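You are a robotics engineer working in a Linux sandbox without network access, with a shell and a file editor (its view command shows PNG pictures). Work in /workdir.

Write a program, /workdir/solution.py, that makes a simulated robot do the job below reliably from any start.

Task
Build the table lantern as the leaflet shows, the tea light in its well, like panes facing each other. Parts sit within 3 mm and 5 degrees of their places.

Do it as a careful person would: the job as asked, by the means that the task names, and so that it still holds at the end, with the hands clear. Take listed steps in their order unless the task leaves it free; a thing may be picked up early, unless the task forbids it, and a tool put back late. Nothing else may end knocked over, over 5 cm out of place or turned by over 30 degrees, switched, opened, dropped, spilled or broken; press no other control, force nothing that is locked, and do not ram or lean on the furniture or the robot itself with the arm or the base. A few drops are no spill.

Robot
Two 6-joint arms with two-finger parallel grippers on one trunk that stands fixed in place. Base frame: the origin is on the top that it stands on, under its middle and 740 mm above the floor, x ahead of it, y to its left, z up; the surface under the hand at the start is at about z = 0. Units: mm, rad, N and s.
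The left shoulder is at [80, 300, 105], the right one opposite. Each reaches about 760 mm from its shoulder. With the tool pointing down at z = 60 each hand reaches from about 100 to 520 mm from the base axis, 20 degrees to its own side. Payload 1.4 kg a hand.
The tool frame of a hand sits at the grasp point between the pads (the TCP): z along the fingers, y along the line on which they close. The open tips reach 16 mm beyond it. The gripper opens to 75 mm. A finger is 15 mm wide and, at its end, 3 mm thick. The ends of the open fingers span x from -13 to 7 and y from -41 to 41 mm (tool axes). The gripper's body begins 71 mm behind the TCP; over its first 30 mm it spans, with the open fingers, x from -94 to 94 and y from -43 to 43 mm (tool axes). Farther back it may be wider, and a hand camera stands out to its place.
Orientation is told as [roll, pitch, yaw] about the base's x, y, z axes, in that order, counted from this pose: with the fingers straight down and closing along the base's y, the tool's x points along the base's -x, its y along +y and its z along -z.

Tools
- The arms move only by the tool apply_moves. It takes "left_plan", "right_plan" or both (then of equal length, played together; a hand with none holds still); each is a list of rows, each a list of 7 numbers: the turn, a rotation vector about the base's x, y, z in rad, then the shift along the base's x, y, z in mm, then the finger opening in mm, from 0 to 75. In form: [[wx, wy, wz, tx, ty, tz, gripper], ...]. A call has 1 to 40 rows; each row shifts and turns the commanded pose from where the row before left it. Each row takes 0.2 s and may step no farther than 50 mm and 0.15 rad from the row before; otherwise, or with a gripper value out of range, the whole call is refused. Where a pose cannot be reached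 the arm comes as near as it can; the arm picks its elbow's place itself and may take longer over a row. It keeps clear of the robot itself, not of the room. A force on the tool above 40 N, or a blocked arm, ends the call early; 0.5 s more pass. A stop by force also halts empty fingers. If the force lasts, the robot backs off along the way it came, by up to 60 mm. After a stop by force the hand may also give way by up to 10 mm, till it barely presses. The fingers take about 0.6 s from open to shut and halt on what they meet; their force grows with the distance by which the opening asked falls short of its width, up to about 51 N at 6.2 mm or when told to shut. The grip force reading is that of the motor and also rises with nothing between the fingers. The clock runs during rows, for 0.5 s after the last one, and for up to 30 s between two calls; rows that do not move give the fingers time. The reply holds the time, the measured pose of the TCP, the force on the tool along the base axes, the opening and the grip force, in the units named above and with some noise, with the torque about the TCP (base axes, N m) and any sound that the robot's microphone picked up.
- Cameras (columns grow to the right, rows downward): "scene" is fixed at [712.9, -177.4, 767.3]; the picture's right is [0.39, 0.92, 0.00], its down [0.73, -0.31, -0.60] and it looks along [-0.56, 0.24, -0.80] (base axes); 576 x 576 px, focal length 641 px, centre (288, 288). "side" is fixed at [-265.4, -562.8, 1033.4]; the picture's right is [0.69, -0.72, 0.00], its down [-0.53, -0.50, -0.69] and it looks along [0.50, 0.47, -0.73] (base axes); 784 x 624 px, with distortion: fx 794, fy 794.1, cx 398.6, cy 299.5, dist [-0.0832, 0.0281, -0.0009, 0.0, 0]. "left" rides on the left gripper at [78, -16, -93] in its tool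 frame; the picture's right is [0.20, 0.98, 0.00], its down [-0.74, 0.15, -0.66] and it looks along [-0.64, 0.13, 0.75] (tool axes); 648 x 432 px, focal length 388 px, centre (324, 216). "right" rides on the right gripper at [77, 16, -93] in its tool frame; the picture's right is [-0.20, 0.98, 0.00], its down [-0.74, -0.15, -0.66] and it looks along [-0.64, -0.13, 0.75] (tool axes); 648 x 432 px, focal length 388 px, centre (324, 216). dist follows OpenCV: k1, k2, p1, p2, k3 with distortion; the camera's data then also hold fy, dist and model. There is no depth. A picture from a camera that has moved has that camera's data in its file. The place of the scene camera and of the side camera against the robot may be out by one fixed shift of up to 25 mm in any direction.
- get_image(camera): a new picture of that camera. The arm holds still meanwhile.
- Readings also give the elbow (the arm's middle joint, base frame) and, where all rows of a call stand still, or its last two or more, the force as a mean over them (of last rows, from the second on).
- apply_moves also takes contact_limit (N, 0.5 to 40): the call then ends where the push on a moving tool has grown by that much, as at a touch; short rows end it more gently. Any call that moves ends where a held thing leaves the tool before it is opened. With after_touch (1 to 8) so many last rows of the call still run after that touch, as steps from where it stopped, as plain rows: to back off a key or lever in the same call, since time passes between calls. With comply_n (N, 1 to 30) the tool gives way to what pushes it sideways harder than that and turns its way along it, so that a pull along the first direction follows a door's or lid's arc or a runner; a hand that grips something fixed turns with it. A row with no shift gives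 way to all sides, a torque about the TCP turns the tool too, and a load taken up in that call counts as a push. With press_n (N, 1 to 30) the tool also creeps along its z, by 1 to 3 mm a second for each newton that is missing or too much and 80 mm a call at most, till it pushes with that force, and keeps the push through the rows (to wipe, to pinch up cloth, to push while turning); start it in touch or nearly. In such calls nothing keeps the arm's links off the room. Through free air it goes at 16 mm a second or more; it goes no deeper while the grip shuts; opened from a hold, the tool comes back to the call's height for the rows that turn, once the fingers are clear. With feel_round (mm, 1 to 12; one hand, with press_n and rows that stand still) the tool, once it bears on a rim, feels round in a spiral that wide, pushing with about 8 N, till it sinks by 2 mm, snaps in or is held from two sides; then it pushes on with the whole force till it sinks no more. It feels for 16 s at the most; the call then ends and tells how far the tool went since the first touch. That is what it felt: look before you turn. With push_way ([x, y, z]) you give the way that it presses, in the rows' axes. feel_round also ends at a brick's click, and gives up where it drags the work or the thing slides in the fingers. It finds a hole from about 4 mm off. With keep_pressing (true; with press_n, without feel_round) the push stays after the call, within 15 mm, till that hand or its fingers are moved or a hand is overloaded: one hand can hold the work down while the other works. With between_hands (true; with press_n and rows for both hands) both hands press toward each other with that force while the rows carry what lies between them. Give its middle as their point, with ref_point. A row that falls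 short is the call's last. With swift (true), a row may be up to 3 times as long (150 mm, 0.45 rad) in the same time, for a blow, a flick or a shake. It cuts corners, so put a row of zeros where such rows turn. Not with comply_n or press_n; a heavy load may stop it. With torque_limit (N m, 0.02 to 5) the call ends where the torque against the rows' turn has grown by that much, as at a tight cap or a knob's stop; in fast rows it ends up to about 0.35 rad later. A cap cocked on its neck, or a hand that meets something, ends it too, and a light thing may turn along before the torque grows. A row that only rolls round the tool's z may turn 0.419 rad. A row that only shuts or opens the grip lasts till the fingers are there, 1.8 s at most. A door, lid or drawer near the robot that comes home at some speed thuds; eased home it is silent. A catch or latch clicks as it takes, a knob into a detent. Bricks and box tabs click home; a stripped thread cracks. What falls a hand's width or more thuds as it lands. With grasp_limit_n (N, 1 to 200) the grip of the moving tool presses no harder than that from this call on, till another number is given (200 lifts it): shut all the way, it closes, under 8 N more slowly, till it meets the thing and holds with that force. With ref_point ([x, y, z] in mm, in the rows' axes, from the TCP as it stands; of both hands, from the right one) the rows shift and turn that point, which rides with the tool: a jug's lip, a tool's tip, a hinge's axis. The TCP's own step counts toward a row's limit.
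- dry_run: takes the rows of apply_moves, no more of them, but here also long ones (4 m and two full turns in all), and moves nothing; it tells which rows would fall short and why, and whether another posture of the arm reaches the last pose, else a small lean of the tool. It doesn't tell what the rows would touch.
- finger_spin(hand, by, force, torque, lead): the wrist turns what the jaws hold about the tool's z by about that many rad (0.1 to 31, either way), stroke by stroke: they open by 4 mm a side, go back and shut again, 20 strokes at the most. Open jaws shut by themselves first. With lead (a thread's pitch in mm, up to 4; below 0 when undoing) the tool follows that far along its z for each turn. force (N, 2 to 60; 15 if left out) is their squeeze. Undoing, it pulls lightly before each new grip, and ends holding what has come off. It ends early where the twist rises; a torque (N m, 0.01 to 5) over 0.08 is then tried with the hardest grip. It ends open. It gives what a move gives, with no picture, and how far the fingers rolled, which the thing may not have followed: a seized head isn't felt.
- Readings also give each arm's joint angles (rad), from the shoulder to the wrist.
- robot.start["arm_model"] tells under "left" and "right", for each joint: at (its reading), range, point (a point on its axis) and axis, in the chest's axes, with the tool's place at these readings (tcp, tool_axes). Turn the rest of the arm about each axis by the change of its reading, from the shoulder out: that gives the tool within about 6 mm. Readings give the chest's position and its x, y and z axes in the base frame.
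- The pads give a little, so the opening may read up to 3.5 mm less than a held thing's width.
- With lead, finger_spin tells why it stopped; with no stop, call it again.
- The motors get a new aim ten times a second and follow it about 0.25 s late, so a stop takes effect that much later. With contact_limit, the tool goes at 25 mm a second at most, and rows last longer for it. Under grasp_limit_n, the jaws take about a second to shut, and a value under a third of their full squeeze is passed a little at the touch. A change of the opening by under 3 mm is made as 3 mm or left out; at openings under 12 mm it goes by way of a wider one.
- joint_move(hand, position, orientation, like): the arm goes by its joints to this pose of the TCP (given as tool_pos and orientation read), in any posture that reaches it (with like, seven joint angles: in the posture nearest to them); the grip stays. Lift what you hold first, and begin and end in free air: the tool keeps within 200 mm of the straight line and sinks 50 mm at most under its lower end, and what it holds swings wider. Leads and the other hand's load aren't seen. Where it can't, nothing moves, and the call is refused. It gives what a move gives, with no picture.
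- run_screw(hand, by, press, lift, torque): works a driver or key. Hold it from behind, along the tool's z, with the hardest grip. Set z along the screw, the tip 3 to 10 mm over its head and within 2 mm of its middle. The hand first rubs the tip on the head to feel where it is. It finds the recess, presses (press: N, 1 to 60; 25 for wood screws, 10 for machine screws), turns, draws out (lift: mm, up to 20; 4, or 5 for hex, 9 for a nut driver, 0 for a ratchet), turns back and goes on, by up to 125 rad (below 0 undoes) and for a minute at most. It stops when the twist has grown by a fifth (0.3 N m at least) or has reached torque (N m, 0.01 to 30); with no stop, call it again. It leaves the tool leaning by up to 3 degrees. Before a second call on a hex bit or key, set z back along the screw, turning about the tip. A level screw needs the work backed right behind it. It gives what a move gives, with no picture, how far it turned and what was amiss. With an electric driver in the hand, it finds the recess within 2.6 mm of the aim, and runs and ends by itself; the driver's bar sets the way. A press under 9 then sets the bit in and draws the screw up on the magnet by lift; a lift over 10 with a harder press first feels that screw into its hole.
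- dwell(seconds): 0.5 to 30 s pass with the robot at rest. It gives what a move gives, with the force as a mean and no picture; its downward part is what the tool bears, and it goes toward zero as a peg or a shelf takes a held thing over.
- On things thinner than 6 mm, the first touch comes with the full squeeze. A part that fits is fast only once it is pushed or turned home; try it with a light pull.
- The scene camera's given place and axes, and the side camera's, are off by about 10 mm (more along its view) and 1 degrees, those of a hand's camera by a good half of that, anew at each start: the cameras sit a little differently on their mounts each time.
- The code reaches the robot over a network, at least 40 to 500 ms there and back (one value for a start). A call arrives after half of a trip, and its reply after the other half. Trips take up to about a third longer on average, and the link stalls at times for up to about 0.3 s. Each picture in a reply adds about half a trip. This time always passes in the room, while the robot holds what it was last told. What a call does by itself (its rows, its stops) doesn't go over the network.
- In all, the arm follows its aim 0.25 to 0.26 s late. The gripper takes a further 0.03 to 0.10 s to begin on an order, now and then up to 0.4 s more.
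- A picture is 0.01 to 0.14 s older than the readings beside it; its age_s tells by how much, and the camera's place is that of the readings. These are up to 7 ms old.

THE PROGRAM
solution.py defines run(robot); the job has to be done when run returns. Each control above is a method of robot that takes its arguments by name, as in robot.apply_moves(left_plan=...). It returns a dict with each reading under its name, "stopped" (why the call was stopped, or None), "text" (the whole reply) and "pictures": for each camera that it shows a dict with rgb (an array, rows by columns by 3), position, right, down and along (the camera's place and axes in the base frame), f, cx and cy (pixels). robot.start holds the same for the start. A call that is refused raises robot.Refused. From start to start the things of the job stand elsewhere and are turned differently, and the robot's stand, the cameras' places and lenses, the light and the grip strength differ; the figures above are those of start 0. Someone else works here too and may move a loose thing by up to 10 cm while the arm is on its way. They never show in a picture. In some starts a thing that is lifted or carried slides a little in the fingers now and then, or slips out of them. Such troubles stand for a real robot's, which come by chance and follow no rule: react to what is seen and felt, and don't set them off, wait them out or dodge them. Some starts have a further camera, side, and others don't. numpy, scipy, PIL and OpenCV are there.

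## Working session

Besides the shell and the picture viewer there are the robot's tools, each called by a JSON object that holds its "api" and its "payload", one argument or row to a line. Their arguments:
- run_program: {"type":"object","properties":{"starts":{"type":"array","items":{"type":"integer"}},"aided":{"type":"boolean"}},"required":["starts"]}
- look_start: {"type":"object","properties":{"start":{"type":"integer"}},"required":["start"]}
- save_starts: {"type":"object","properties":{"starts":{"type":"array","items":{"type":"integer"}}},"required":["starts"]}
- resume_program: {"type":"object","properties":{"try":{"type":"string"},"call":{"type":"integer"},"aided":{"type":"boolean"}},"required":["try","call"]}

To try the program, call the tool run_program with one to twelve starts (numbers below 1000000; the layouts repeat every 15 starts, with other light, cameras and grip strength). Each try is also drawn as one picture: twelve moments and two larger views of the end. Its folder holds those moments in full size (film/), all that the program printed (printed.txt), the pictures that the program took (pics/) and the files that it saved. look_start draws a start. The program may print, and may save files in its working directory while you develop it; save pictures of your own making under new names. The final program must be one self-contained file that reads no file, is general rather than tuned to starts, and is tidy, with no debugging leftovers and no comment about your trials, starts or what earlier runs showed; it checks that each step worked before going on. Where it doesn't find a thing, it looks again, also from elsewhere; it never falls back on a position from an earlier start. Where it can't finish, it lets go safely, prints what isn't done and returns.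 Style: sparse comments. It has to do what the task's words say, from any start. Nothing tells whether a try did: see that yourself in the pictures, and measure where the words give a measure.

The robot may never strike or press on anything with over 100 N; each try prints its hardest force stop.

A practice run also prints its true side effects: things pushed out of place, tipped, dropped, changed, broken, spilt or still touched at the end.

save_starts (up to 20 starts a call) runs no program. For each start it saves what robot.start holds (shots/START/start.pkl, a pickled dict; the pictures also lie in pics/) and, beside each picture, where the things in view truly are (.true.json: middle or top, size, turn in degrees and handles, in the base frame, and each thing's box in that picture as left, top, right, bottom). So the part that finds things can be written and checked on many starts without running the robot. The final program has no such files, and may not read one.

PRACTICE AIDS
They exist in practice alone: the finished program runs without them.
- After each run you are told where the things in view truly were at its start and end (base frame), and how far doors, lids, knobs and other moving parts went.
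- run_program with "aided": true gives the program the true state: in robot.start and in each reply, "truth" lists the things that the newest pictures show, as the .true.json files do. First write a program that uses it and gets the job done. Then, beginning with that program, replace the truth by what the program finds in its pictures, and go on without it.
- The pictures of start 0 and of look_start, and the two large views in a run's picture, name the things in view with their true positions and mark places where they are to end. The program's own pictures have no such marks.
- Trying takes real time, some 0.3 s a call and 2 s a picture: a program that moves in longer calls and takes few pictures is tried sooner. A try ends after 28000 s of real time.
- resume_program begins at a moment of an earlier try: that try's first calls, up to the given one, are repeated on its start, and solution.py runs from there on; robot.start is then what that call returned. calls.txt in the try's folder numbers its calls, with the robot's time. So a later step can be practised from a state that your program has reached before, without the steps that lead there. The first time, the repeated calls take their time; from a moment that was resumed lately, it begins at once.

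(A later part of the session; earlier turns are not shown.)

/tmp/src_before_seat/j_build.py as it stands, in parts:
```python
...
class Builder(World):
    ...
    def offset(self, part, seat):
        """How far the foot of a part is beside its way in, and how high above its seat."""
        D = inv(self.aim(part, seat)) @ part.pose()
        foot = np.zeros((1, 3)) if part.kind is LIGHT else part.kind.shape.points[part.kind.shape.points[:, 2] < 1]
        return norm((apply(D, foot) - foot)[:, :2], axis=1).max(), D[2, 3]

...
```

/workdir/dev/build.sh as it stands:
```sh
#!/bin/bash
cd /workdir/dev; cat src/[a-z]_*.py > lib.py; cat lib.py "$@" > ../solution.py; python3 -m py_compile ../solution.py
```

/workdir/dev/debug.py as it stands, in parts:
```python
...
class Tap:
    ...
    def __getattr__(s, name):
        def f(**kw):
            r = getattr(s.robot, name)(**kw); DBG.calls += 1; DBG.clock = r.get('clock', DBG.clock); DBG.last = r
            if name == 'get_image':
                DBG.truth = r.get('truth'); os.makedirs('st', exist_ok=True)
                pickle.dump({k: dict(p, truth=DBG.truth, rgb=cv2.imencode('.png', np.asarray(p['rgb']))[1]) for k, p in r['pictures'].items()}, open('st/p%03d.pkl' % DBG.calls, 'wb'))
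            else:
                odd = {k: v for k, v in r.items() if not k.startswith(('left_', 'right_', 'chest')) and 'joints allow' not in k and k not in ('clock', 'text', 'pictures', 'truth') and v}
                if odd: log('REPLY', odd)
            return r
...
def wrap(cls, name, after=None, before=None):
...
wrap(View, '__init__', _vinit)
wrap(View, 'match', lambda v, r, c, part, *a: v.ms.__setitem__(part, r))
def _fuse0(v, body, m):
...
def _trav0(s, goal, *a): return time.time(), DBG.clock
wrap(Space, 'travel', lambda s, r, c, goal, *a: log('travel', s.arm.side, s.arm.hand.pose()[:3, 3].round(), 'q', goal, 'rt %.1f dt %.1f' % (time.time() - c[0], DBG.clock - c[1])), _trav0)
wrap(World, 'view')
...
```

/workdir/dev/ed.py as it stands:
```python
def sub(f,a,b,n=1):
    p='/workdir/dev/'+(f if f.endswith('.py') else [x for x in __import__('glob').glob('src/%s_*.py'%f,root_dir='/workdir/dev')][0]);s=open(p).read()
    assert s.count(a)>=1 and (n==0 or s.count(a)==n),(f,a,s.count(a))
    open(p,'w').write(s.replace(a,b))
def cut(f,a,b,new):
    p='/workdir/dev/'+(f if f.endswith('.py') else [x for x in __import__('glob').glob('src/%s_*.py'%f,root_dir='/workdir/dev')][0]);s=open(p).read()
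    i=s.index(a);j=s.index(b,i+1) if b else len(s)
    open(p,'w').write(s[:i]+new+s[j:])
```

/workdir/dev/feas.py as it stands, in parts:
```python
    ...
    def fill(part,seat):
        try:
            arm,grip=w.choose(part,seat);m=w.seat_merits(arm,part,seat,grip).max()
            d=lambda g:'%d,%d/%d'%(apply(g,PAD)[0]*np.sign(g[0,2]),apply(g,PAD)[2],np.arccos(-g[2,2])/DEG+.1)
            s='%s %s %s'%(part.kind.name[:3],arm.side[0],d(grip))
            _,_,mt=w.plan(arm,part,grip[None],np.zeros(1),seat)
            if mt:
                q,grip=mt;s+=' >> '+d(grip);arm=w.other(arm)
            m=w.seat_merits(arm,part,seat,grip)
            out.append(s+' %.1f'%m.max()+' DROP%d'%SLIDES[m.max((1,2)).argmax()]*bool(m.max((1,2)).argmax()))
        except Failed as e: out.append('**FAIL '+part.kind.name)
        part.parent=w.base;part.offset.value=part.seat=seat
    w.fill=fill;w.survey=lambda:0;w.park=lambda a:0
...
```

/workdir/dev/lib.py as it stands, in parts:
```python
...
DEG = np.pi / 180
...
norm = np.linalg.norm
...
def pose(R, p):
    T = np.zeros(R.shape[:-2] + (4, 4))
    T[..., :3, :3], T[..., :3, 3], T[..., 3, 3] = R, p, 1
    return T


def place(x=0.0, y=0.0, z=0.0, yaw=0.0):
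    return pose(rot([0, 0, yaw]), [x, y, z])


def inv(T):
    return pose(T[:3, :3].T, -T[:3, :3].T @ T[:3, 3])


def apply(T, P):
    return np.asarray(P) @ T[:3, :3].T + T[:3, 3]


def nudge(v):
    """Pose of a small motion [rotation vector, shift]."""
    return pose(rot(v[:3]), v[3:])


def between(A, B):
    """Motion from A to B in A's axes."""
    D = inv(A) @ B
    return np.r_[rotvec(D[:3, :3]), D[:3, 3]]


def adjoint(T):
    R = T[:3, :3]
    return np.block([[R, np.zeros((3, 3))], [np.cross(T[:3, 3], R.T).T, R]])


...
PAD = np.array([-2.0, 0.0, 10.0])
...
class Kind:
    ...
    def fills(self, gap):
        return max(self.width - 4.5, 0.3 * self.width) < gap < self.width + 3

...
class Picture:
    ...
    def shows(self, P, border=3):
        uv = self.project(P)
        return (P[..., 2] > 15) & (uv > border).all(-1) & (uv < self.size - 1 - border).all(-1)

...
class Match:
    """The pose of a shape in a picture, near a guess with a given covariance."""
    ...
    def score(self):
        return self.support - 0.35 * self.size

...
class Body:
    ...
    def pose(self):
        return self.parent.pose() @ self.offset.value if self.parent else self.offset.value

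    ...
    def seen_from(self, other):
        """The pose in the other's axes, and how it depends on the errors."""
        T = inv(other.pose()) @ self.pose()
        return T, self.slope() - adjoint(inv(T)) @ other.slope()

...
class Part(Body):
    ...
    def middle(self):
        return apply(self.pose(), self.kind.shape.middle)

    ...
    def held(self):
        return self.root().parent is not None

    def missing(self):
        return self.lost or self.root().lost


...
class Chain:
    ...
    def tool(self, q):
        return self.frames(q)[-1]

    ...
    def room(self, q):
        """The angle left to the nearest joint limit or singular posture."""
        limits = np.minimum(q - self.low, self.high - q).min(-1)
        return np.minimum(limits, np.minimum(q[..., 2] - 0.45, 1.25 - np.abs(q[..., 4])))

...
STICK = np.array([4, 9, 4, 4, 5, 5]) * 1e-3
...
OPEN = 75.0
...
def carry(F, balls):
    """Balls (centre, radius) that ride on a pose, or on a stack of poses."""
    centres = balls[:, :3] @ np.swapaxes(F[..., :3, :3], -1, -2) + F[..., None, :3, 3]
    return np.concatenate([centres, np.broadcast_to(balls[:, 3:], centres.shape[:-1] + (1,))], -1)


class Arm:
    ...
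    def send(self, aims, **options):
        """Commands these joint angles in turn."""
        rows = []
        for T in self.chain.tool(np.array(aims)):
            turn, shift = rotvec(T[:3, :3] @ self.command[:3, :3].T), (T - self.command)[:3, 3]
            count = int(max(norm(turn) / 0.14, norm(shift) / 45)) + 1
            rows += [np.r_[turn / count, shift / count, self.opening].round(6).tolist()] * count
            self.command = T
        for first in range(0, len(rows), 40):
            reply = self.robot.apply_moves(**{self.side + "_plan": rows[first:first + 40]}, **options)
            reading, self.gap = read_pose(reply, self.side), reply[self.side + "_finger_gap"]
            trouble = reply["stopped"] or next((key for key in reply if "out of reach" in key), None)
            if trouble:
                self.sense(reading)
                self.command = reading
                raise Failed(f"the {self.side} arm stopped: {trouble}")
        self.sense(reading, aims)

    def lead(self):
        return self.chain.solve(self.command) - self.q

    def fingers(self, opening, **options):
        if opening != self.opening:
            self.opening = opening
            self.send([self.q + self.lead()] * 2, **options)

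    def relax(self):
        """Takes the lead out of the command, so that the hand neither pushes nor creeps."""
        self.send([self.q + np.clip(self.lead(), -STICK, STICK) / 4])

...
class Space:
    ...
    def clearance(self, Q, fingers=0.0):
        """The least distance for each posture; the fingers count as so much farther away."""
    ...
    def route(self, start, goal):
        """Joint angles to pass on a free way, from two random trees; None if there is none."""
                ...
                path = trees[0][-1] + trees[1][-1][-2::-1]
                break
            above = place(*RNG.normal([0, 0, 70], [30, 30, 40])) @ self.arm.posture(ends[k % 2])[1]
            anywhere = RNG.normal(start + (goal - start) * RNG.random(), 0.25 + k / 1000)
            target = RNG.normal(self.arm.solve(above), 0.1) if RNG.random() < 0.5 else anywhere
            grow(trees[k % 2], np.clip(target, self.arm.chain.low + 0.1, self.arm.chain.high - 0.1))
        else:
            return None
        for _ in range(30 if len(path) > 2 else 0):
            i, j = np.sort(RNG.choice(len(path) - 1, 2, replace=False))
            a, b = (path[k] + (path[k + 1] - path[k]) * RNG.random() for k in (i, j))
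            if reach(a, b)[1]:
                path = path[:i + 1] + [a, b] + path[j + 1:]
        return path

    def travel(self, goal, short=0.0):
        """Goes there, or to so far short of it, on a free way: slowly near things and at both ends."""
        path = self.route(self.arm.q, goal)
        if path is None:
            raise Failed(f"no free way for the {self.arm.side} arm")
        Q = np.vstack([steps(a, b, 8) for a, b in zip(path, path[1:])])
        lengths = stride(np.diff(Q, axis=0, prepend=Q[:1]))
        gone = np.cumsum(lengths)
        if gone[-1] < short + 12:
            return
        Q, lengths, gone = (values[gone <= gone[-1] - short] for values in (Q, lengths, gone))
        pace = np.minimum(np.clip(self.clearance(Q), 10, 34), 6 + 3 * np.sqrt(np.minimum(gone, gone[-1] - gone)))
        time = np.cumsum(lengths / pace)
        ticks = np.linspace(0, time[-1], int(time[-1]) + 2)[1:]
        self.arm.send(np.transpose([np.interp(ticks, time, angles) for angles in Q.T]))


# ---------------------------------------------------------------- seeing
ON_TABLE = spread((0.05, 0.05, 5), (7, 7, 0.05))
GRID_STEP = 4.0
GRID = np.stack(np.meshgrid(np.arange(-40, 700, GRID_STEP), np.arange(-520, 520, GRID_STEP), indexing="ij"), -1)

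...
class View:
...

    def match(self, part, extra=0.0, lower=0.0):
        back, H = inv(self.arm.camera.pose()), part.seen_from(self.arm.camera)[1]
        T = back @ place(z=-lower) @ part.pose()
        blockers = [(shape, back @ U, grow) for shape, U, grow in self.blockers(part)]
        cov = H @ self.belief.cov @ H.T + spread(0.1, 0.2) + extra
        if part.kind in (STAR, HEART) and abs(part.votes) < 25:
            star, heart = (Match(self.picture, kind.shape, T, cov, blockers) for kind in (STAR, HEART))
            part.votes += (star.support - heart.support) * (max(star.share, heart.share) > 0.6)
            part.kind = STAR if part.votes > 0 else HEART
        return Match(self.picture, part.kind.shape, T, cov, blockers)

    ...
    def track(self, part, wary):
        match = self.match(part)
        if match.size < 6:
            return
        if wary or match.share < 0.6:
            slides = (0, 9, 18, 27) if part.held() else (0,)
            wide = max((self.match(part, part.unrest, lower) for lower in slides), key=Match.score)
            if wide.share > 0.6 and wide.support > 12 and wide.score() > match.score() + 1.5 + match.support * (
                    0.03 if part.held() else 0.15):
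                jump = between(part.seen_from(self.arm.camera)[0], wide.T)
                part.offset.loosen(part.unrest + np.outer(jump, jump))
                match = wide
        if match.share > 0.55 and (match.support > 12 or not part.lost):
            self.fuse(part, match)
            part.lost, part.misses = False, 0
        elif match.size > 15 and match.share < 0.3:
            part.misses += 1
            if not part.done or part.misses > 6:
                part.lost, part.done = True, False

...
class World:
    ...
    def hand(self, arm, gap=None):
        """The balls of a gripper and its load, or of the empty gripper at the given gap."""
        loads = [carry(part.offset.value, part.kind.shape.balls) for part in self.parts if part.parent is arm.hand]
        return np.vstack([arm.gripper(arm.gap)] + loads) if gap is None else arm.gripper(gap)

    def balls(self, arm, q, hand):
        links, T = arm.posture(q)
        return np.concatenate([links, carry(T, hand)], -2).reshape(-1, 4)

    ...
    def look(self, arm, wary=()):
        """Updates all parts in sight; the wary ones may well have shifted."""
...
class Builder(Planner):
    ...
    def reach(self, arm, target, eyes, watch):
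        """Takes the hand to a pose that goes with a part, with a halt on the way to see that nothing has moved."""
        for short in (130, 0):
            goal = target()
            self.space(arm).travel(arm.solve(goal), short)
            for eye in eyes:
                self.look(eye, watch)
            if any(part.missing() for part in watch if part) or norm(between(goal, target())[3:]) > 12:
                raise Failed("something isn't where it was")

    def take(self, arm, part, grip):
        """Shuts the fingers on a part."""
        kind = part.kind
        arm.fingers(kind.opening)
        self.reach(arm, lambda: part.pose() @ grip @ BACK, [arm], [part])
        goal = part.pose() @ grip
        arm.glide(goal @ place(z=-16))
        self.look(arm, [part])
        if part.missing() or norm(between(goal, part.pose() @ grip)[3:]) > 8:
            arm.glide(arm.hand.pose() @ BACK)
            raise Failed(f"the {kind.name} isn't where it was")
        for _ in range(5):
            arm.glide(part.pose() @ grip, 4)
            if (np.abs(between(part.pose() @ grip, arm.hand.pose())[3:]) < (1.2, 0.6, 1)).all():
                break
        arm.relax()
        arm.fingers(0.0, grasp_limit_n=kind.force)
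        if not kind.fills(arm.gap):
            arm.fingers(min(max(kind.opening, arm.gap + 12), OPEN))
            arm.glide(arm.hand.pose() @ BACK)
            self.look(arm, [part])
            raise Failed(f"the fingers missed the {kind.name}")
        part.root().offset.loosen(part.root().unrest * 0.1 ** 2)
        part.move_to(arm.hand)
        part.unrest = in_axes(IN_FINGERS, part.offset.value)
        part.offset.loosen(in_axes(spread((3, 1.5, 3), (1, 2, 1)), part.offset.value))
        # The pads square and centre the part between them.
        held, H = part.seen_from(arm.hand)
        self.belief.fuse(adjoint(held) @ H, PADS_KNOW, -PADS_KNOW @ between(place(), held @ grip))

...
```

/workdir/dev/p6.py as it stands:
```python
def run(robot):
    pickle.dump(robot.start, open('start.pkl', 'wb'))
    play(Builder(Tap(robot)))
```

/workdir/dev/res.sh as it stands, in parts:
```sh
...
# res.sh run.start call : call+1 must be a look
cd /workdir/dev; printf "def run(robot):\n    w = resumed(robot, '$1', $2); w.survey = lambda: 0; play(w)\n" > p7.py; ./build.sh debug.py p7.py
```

```bash
cd /workdir/dev && cat > e1.py <<'E'
from ed import *
sub('f','''        for T in self.chain.tool(np.array(aims)):''','''        for T in self.chain.tool(np.clip(aims, self.chain.low + 0.002, self.chain.high - 0.002)):''')
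sub('f','''    def fingers(self, opening''','''    def true_up(self):
        """In free air a joint trails its command by its friction. More than that is an error in the record of it."""
        excess = self.lead() - self.play * STICK
        self.command = self.chain.tool(self.q + self.lead() - excess * (1 if np.abs(excess).max() > 0.05 else 0.15))

    def fingers(self, opening''')
sub('g','''        path = self.route(self.arm.q, goal)
        if path is None:
''','''        free = self.arm.chain.room(goal) > 0 and self.clearance(goal[None], fingers=9)[0] > -5
        path = self.route(self.arm.q, goal) if free else None
        if path is None:
''')
sub('g','''range(30 if len''','''range(50 if len''')
sub('g','''for angles in Q.T]))
''','''for angles in Q.T]))
        self.arm.true_up()
''')
cut('h','    def match(self, part','        blockers = [','''    def match(self, part, extra=0.0, slide=0.0, swing=0.0):
        """Matches a part where it should be, or where it is after a slide and a swing in the fingers."""
        back, H = inv(self.arm.camera.pose()), part.seen_from(self.arm.camera)[1]
        pad = part.parent.pose() @ place(*PAD) if swing else place()
        T = back @ place(z=-slide) @ pad @ nudge([0, swing * DEG, 0, 0, 0, 0]) @ inv(pad) @ part.pose()
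''')
cut('h','        if wary or match.share < 0.6:','                jump =','''        if wary or match.share < 0.6:
            slides = (0, 9, 18, 27) if part.held() else (0,)
            guesses = [self.match(part, part.unrest, slide) for slide in slides]
            if part.held() and match.share < 0.45 and max(guess.share for guess in guesses) < 0.6:
                swung = (self.match(part, part.unrest, slide, swing) for slide in (0, 14) for swing in SWINGS)
                guesses += [guess for guess in swung if guess.support > 25]
            wide = max(guesses, key=Match.score)
            if wide.share > 0.6 and wide.support > 12 and wide.score() > match.score() + 1.5 + match.support * (
                    0.03 if part.held() else 0.15):
''')
sub('h','''GRID_STEP = 4.0
''','''SWINGS = (-70, -55, -40, -26, -13, 13, 26, 40, 55, 70)
GRID_STEP = 4.0
''')
sub('i','''        return np.concatenate([links, carry(T, hand)], -2).reshape(-1, 4)''','''        return np.concatenate([links + [0, 0, 0, 6], carry(T, hand)], -2).reshape(-1, 4)''')
sub('a','''def adjoint(T):''','''def distance(A, B):
    """How far two poses are apart, a turn counted by the way of a point 150 mm out."""
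    way = between(A, B)
    return max(norm(way[3:]), 150 * norm(way[:3]))


def adjoint(T):''')
sub('k','''            for eye in eyes:
                self.look(eye, watch)
            if any(part.missing() for part in watch if part) or norm(between(goal, target())[3:]) > 12:''','''            for eye in eyes:
                if eye is arm or eye.lens.shows(apply(inv(eye.camera.pose()), self.base.middle()), -60):
                    self.look(eye, watch)
            if any(part.missing() for part in watch if part) or distance(goal, target()) > 12:''')
sub('k','''            if (np.abs(between(part.pose() @ grip, arm.hand.pose())[3:]) < (1.2, 0.6, 1)).all():
                break
        arm.relax()
        arm.fingers(0.0, grasp_limit_n=kind.force)
        if not kind.fills(arm.gap):
            arm.fingers(min(max(kind.opening, arm.gap + 12), OPEN))
''','''            if (np.abs(between(part.pose() @ grip, arm.hand.pose())[3:]) < (1.2, 0.6, 1)).all():
                break
        if distance(part.pose() @ grip, arm.hand.pose()) < 5:
            arm.relax()
            arm.fingers(0.0, grasp_limit_n=kind.force)
        if not kind.fills(arm.gap):
            arm.fingers(arm.opening or min(max(kind.opening, arm.gap + 12), OPEN))
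''')
sub('debug.py','''wrap(View, 'match', lambda v, r, c, part, *a: v.ms.__setitem__(part, r))''','''wrap(View, 'match', lambda v, r, c, part, *a: v.ms.setdefault(part, r))''')
sub('debug.py',''''q', goal, 'rt''',''''q', goal, 'lead', (s.arm.lead() * 1000).round(), 'rt''')
sub('debug.py',''' and 'joints allow' not in k''',''' and 'joints allow' not in k and not k.startswith(('stops so', 'stopped in'))''')
E
python3 e1.py && ./build.sh debug.py p6.py
cat > e2.py <<'E'
from ed import *
cut('feas.py',"        part.parent=w.base","    w.fill=","        part.parent=w.base;part.offset.value=seat.offset;part.seat=seat\n")
E
python3 e2.py; (timeout 280 python3 feas.py 4 & timeout 280 python3 feas.py 11; wait)
```

```text
4 7s tea r 0,12/10 -0.7 | pos l 0,88/45 -0.4 | pos l 0,88/25 -0.4 | pos l 0,88/25 -0.4 | pos l 0,88/25 -0.4 | sta r 27,95/54 -0.6 | sta r 16,95/36 -0.6 | hea r 16,95/60 -3.0 DROP34 | hea r 16,89/42 -0.6 | top l 53,10/26 -0.5 | roo l 0,46/33 -0.4
11 9s tea l 0,12/10 -0.7 | pos l 0,88/25 -0.4 | pos l 0,88/25 -0.4 | pos l 0,88/25 -0.4 | pos l 0,88/25 -0.4 | sta r -31,81/60 >> 5,89/36 -0.6 | sta r 16,89/42 -0.6 | hea r 27,95/60 -2.1 DROP16 | hea r 16,89/42 -0.5 | top l -53,10/26 -0.4 | roo l 0,45/26 -0.5
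```

{"api": "run_program", "payload": {
  "starts": [2,4,5,6,7,8],
  "aided": true
}}

```text
start 2: the program ran to its end; ended at 886 s after 543 calls; force stops 0; side effects: none; picture: runs/023_start2/film.png
truly, at the start (base frame, mm): lantern base middle [332.0, 10.0, 10.0], turned -68.0 degrees; grooved post middle [364.0, 260.0, 77.0], turned -88.0 degrees; grooved post middle [366.0, 196.0, 77.0], turned -88.0 degrees; grooved post middle [430.0, 198.0, 77.0], turned -88.0 degrees; grooved post middle [428.0, 262.0, 77.0], turned -88.0 degrees; star pane middle [413.0, -167.0, 64.0], turned -9.0 degrees; heart pane middle [406.0, -211.0, 64.0], turned -9.0 degrees; star pane middle [398.0, -256.0, 64.0], turned -9.0 degrees; heart pane middle [391.0, -300.0, 64.0], turned -9.0 degrees; battery tea light middle [199.0, -18.0, 19.0], turned -90.0 degrees; top frame middle [106.0, 122.0, 8.0], turned -96.0 degrees; lantern roof middle [188.0, -180.0, 28.0], turned -60.0 degrees; post holder middle [397.0, 229.0, 11.0], turned -88.0 degrees; pane holder middle [402.0, -234.0, 12.0], turned -99.0 degrees; leaflet middle [607.0, -17.0, 133.0], turned -93.0 degrees
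truly, at the end (base frame, mm): lantern base middle [332.0, 10.0, 10.0], turned -68.0 degrees; grooved post middle [399.0, -19.0, 75.0], turned -158.0 degrees; grooved post middle [303.0, -58.0, 75.0], turned -158.0 degrees; grooved post middle [264.0, 39.0, 75.0], turned -158.0 degrees; grooved post middle [361.0, 77.0, 75.0], turned -159.0 degrees; star pane middle [351.0, -38.0, 74.0], turned 22.0 degrees; heart pane middle [284.0, -9.0, 74.0], turned 111.0 degrees; star pane middle [313.0, 59.0, 74.0], turned 22.0 degrees; heart pane middle [381.0, 28.0, 74.0], turned 112.0 degrees; battery tea light middle [332.0, 9.0, 34.0], turned -83.0 degrees; top frame middle [332.0, 10.0, 138.0], turned -158.0 degrees; lantern roof middle [332.0, 10.0, 166.0], turned -68.0 degrees; pane holder middle [402.0, -234.0, 12.0], turned -99.0 degrees; post holder middle [397.0, 229.0, 11.0], turned -88.0 degrees
The lantern is built.
rt 1180

start 4: the program ran to its end; ended at 881 s after 681 calls; force stops 0; side effects: none; picture: runs/023_start4/film.png
truly, at the start (base frame, mm): lantern base middle [380.0, -17.0, 10.0], turned -88.0 degrees; grooved post middle [415.0, 210.0, 77.0], turned -84.0 degrees; grooved post middle [421.0, 146.0, 77.0], turned -84.0 degrees; grooved post middle [485.0, 152.0, 77.0], turned -84.0 degrees; grooved post middle [478.0, 216.0, 77.0], turned -84.0 degrees; star pane middle [456.0, -130.0, 64.0], turned -2.0 degrees; heart pane middle [455.0, -175.0, 64.0], turned -2.0 degrees; star pane middle [453.0, -220.0, 64.0], turned -2.0 degrees; heart pane middle [452.0, -265.0, 64.0], turned -2.0 degrees; battery tea light middle [267.0, -127.0, 19.0], turned -99.0 degrees; top frame middle [273.0, 209.0, 8.0], turned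 -91.0 degrees; lantern roof middle [145.0, -134.0, 28.0], turned -125.0 degrees; pane holder middle [454.0, -198.0, 12.0], turned -92.0 degrees; post holder middle [450.0, 181.0, 11.0], turned -84.0 degrees; leaflet middle [640.0, 115.0, 133.0], turned -91.0 degrees
truly, at the end (base frame, mm): lantern base middle [380.0, -17.0, 10.0], turned -88.0 degrees; grooved post middle [434.0, -68.0, 75.0], turned -180.0 degrees; grooved post middle [330.0, -71.0, 75.0], turned -179.0 degrees; grooved post middle [327.0, 33.0, 75.0], turned -88.0 degrees; grooved post middle [431.0, 36.0, 75.0], turned -88.0 degrees; star pane middle [381.0, -69.0, 74.0], turned 2.0 degrees; heart pane middle [329.0, -18.0, 74.0], turned 92.0 degrees; star pane middle [379.0, 35.0, 74.0], turned 2.0 degrees; heart pane middle [432.0, -15.0, 74.0], turned 92.0 degrees; battery tea light middle [381.0, -17.0, 34.0], turned -27.0 degrees; top frame middle [380.0, -18.0, 138.0], turned -178.0 degrees; lantern roof middle [380.0, -17.0, 166.0], turned -88.0 degrees; pane holder middle [455.0, -199.0, 12.0], turned -95.0 degrees; post holder middle [449.0, 181.0, 11.0], turned -84.0 degrees; leaflet middle [640.0, 115.0, 133.0], turned -91.0 degrees
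The lantern is built.
rt 1235

start 5: the program ran to its end; ended at 764 s after 441 calls; force stops 0; side effects: none; picture: runs/023_start5/film.png
truly, at the start (base frame, mm): lantern base middle [306.0, -4.0, 10.0], turned -73.0 degrees; grooved post middle [334.0, 226.0, 77.0], turned -84.0 degrees; grooved post middle [341.0, 162.0, 77.0], turned -84.0 degrees; grooved post middle [405.0, 169.0, 77.0], turned -84.0 degrees; grooved post middle [398.0, 233.0, 77.0], turned -84.0 degrees; star pane middle [385.0, -159.0, 64.0], turned -1.0 degrees; heart pane middle [385.0, -204.0, 64.0], turned 0.0 degrees; star pane middle [384.0, -245.0, 64.0], turned 0.0 degrees; heart pane middle [384.0, -293.0, 64.0], turned 0.0 degrees; battery tea light middle [241.0, -133.0, 19.0], turned -125.0 degrees; top frame middle [187.0, 173.0, 8.0], turned -91.0 degrees; lantern roof middle [125.0, -138.0, 28.0], turned -97.0 degrees; pane holder middle [384.0, -226.0, 12.0], turned -90.0 degrees; post holder middle [370.0, 197.0, 11.0], turned -84.0 degrees; leaflet middle [582.0, -13.0, 133.0], turned -87.0 degrees
truly, at the end (base frame, mm): lantern base middle [304.0, -3.0, 10.0], turned -72.0 degrees; grooved post middle [370.0, -36.0, 75.0], turned -162.0 degrees; grooved post middle [271.0, -69.0, 75.0], turned -162.0 degrees; grooved post middle [238.0, 30.0, 75.0], turned -162.0 degrees; grooved post middle [337.0, 63.0, 75.0], turned -161.0 degrees; star pane middle [320.0, -53.0, 74.0], turned 18.0 degrees; heart pane middle [254.0, -19.0, 74.0], turned 108.0 degrees; star pane middle [288.0, 47.0, 74.0], turned 18.0 degrees; heart pane middle [354.0, 14.0, 74.0], turned 108.0 degrees; battery tea light middle [305.0, -3.0, 34.0], turned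 -114.0 degrees; top frame middle [187.0, 173.0, 8.0], turned -91.0 degrees; lantern roof middle [125.0, -138.0, 28.0], turned -97.0 degrees; pane holder middle [384.0, -226.0, 12.0], turned -90.0 degrees; post holder middle [370.0, 197.0, 11.0], turned -84.0 degrees
<run_path>.Failed: the right arm stopped: right hand out of reach, approached as far as the arm can
Not in place: top frame, roof
rt 971

start 6: the program ran to its end; ended at 698 s after 540 calls; force stops 0; side effects: none; picture: runs/023_start6/film.png
truly, at the start (base frame, mm): lantern base middle [314.0, -5.0, 10.0], turned -99.0 degrees; grooved post middle [384.0, 247.0, 77.0], turned -80.0 degrees; grooved post middle [395.0, 184.0, 77.0], turned -80.0 degrees; grooved post middle [458.0, 196.0, 77.0], turned -80.0 degrees; grooved post middle [447.0, 259.0, 77.0], turned -80.0 degrees; star pane middle [406.0, -147.0, 64.0], turned 1.0 degrees; heart pane middle [407.0, -192.0, 64.0], turned 1.0 degrees; star pane middle [408.0, -238.0, 64.0], turned 1.0 degrees; heart pane middle [409.0, -282.0, 64.0], turned 1.0 degrees; battery tea light middle [157.0, 48.0, 19.0], turned -89.0 degrees; top frame middle [244.0, 182.0, 8.0], turned -110.0 degrees; lantern roof middle [198.0, -206.0, 28.0], turned -70.0 degrees; pane holder middle [408.0, -212.0, 12.0], turned -89.0 degrees; post holder middle [421.0, 221.0, 11.0], turned -80.0 degrees; leaflet middle [590.0, -95.0, 133.0], turned -92.0 degrees
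truly, at the end (base frame, mm): lantern base middle [315.0, -5.0, 10.0], turned -99.0 degrees; grooved post middle [357.0, -65.0, 75.0], turned -99.0 degrees; grooved post middle [374.0, 38.0, 75.0], turned -99.0 degrees; grooved post middle [271.0, 55.0, 75.0], turned 170.0 degrees; grooved post middle [254.0, -48.0, 75.0], turned 171.0 degrees; star pane middle [264.0, 4.0, 74.0], turned 81.0 degrees; heart pane middle [306.0, -56.0, 74.0], turned -9.0 degrees; star pane middle [365.0, -13.0, 74.0], turned 81.0 degrees; heart pane middle [322.0, 46.0, 74.0], turned -10.0 degrees; battery tea light middle [315.0, -6.0, 34.0], turned -147.0 degrees; top frame middle [315.0, -5.0, 138.0], turned -100.0 degrees; lantern roof middle [314.0, -5.0, 166.0], turned -10.0 degrees; post holder middle [421.0, 221.0, 11.0], turned -80.0 degrees; pane holder middle [408.0, -212.0, 12.0], turned -89.0 degrees; leaflet middle [590.0, -95.0, 133.0], turned -92.0 degrees
The lantern is built.
rt 945

start 7: the program ran to its end; ended at 875 s after 555 calls; force stops 0; side effects: none; picture: runs/023_start7/film.png
truly, at the start (base frame, mm): lantern base middle [351.0, 23.0, 10.0], turned -70.0 degrees; grooved post middle [349.0, 261.0, 77.0], turned -86.0 degrees; grooved post middle [353.0, 197.0, 77.0], turned -86.0 degrees; grooved post middle [417.0, 202.0, 77.0], turned -86.0 degrees; grooved post middle [412.0, 266.0, 77.0], turned -86.0 degrees; star pane middle [385.0, -145.0, 64.0], turned 4.0 degrees; heart pane middle [389.0, -187.0, 64.0], turned 5.0 degrees; star pane middle [392.0, -232.0, 64.0], turned 5.0 degrees; heart pane middle [396.0, -281.0, 64.0], turned 4.0 degrees; battery tea light middle [210.0, -96.0, 19.0], turned -86.0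 degrees; top frame middle [212.0, 224.0, 8.0], turned -103.0 degrees; lantern roof middle [210.0, -202.0, 28.0], turned -83.0 degrees; pane holder middle [391.0, -210.0, 12.0], turned -86.0 degrees; post holder middle [383.0, 231.0, 11.0], turned -86.0 degrees; leaflet middle [600.0, 74.0, 133.0], turned -93.0 degrees
truly, at the end (base frame, mm): lantern base middle [351.0, 23.0, 10.0], turned -70.0 degrees; grooved post middle [418.0, -9.0, 75.0], turned -160.0 degrees; grooved post middle [320.0, -43.0, 75.0], turned -160.0 degrees; grooved post middle [285.0, 55.0, 75.0], turned -160.0 degrees; grooved post middle [382.0, 90.0, 75.0], turned -160.0 degrees; star pane middle [369.0, -26.0, 74.0], turned 20.0 degrees; heart pane middle [303.0, 6.0, 74.0], turned 110.0 degrees; star pane middle [334.0, 72.0, 74.0], turned 20.0 degrees; heart pane middle [401.0, 40.0, 74.0], turned 110.0 degrees; battery tea light middle [352.0, 22.0, 34.0], turned -25.0 degrees; top frame middle [351.0, 23.0, 138.0], turned -160.0 degrees; lantern roof middle [350.0, 22.0, 166.0], turned -71.0 degrees; post holder middle [383.0, 231.0, 11.0], turned -86.0 degrees; pane holder middle [390.0, -210.0, 12.0], turned -86.0 degrees; leaflet middle [600.0, 74.0, 133.0], turned -93.0 degrees
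The lantern is built.
rt 1124

start 8: the program ran to its end; ended at 759 s after 512 calls; force stops 0; side effects: none; picture: runs/023_start8/film.png
truly, at the start (base frame, mm): lantern base middle [356.0, -6.0, 10.0], turned -102.0 degrees; grooved post middle [350.0, 223.0, 77.0], turned -98.0 degrees; grooved post middle [341.0, 159.0, 77.0], turned -98.0 degrees; grooved post middle [404.0, 150.0, 77.0], turned -98.0 degrees; grooved post middle [413.0, 214.0, 77.0], turned -98.0 degrees; star pane middle [370.0, -149.0, 64.0], turned -3.0 degrees; heart pane middle [368.0, -194.0, 64.0], turned -3.0 degrees; star pane middle [365.0, -238.0, 64.0], turned -3.0 degrees; heart pane middle [363.0, -283.0, 64.0], turned -2.0 degrees; battery tea light middle [176.0, -10.0, 19.0], turned -68.0 degrees; top frame middle [141.0, 132.0, 8.0], turned -113.0 degrees; lantern roof middle [157.0, -147.0, 28.0], turned -92.0 degrees; pane holder middle [367.0, -216.0, 12.0], turned -92.0 degrees; post holder middle [377.0, 186.0, 11.0], turned -98.0 degrees; leaflet middle [582.0, 29.0, 133.0], turned -83.0 degrees
truly, at the end (base frame, mm): lantern base middle [356.0, -6.0, 10.0], turned -102.0 degrees; grooved post middle [396.0, -67.0, 75.0], turned -102.0 degrees; grooved post middle [418.0, 35.0, 75.0], turned -102.0 degrees; grooved post middle [316.0, 56.0, 75.0], turned -102.0 degrees; grooved post middle [295.0, -46.0, 75.0], turned 170.0 degrees; star pane middle [306.0, 6.0, 74.0], turned 78.0 degrees; heart pane middle [346.0, -56.0, 74.0], turned -12.0 degrees; star pane middle [407.0, -16.0, 74.0], turned 78.0 degrees; heart pane middle [367.0, 46.0, 74.0], turned -12.0 degrees; battery tea light middle [357.0, -6.0, 34.0], turned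 -77.0 degrees; top frame middle [356.0, -5.0, 138.0], turned 168.0 degrees; lantern roof middle [356.0, -6.0, 166.0], turned 168.0 degrees; pane holder middle [366.0, -216.0, 12.0], turned -93.0 degrees; post holder middle [377.0, 187.0, 11.0], turned -98.0 degrees
The lantern is built.
rt 1038
```

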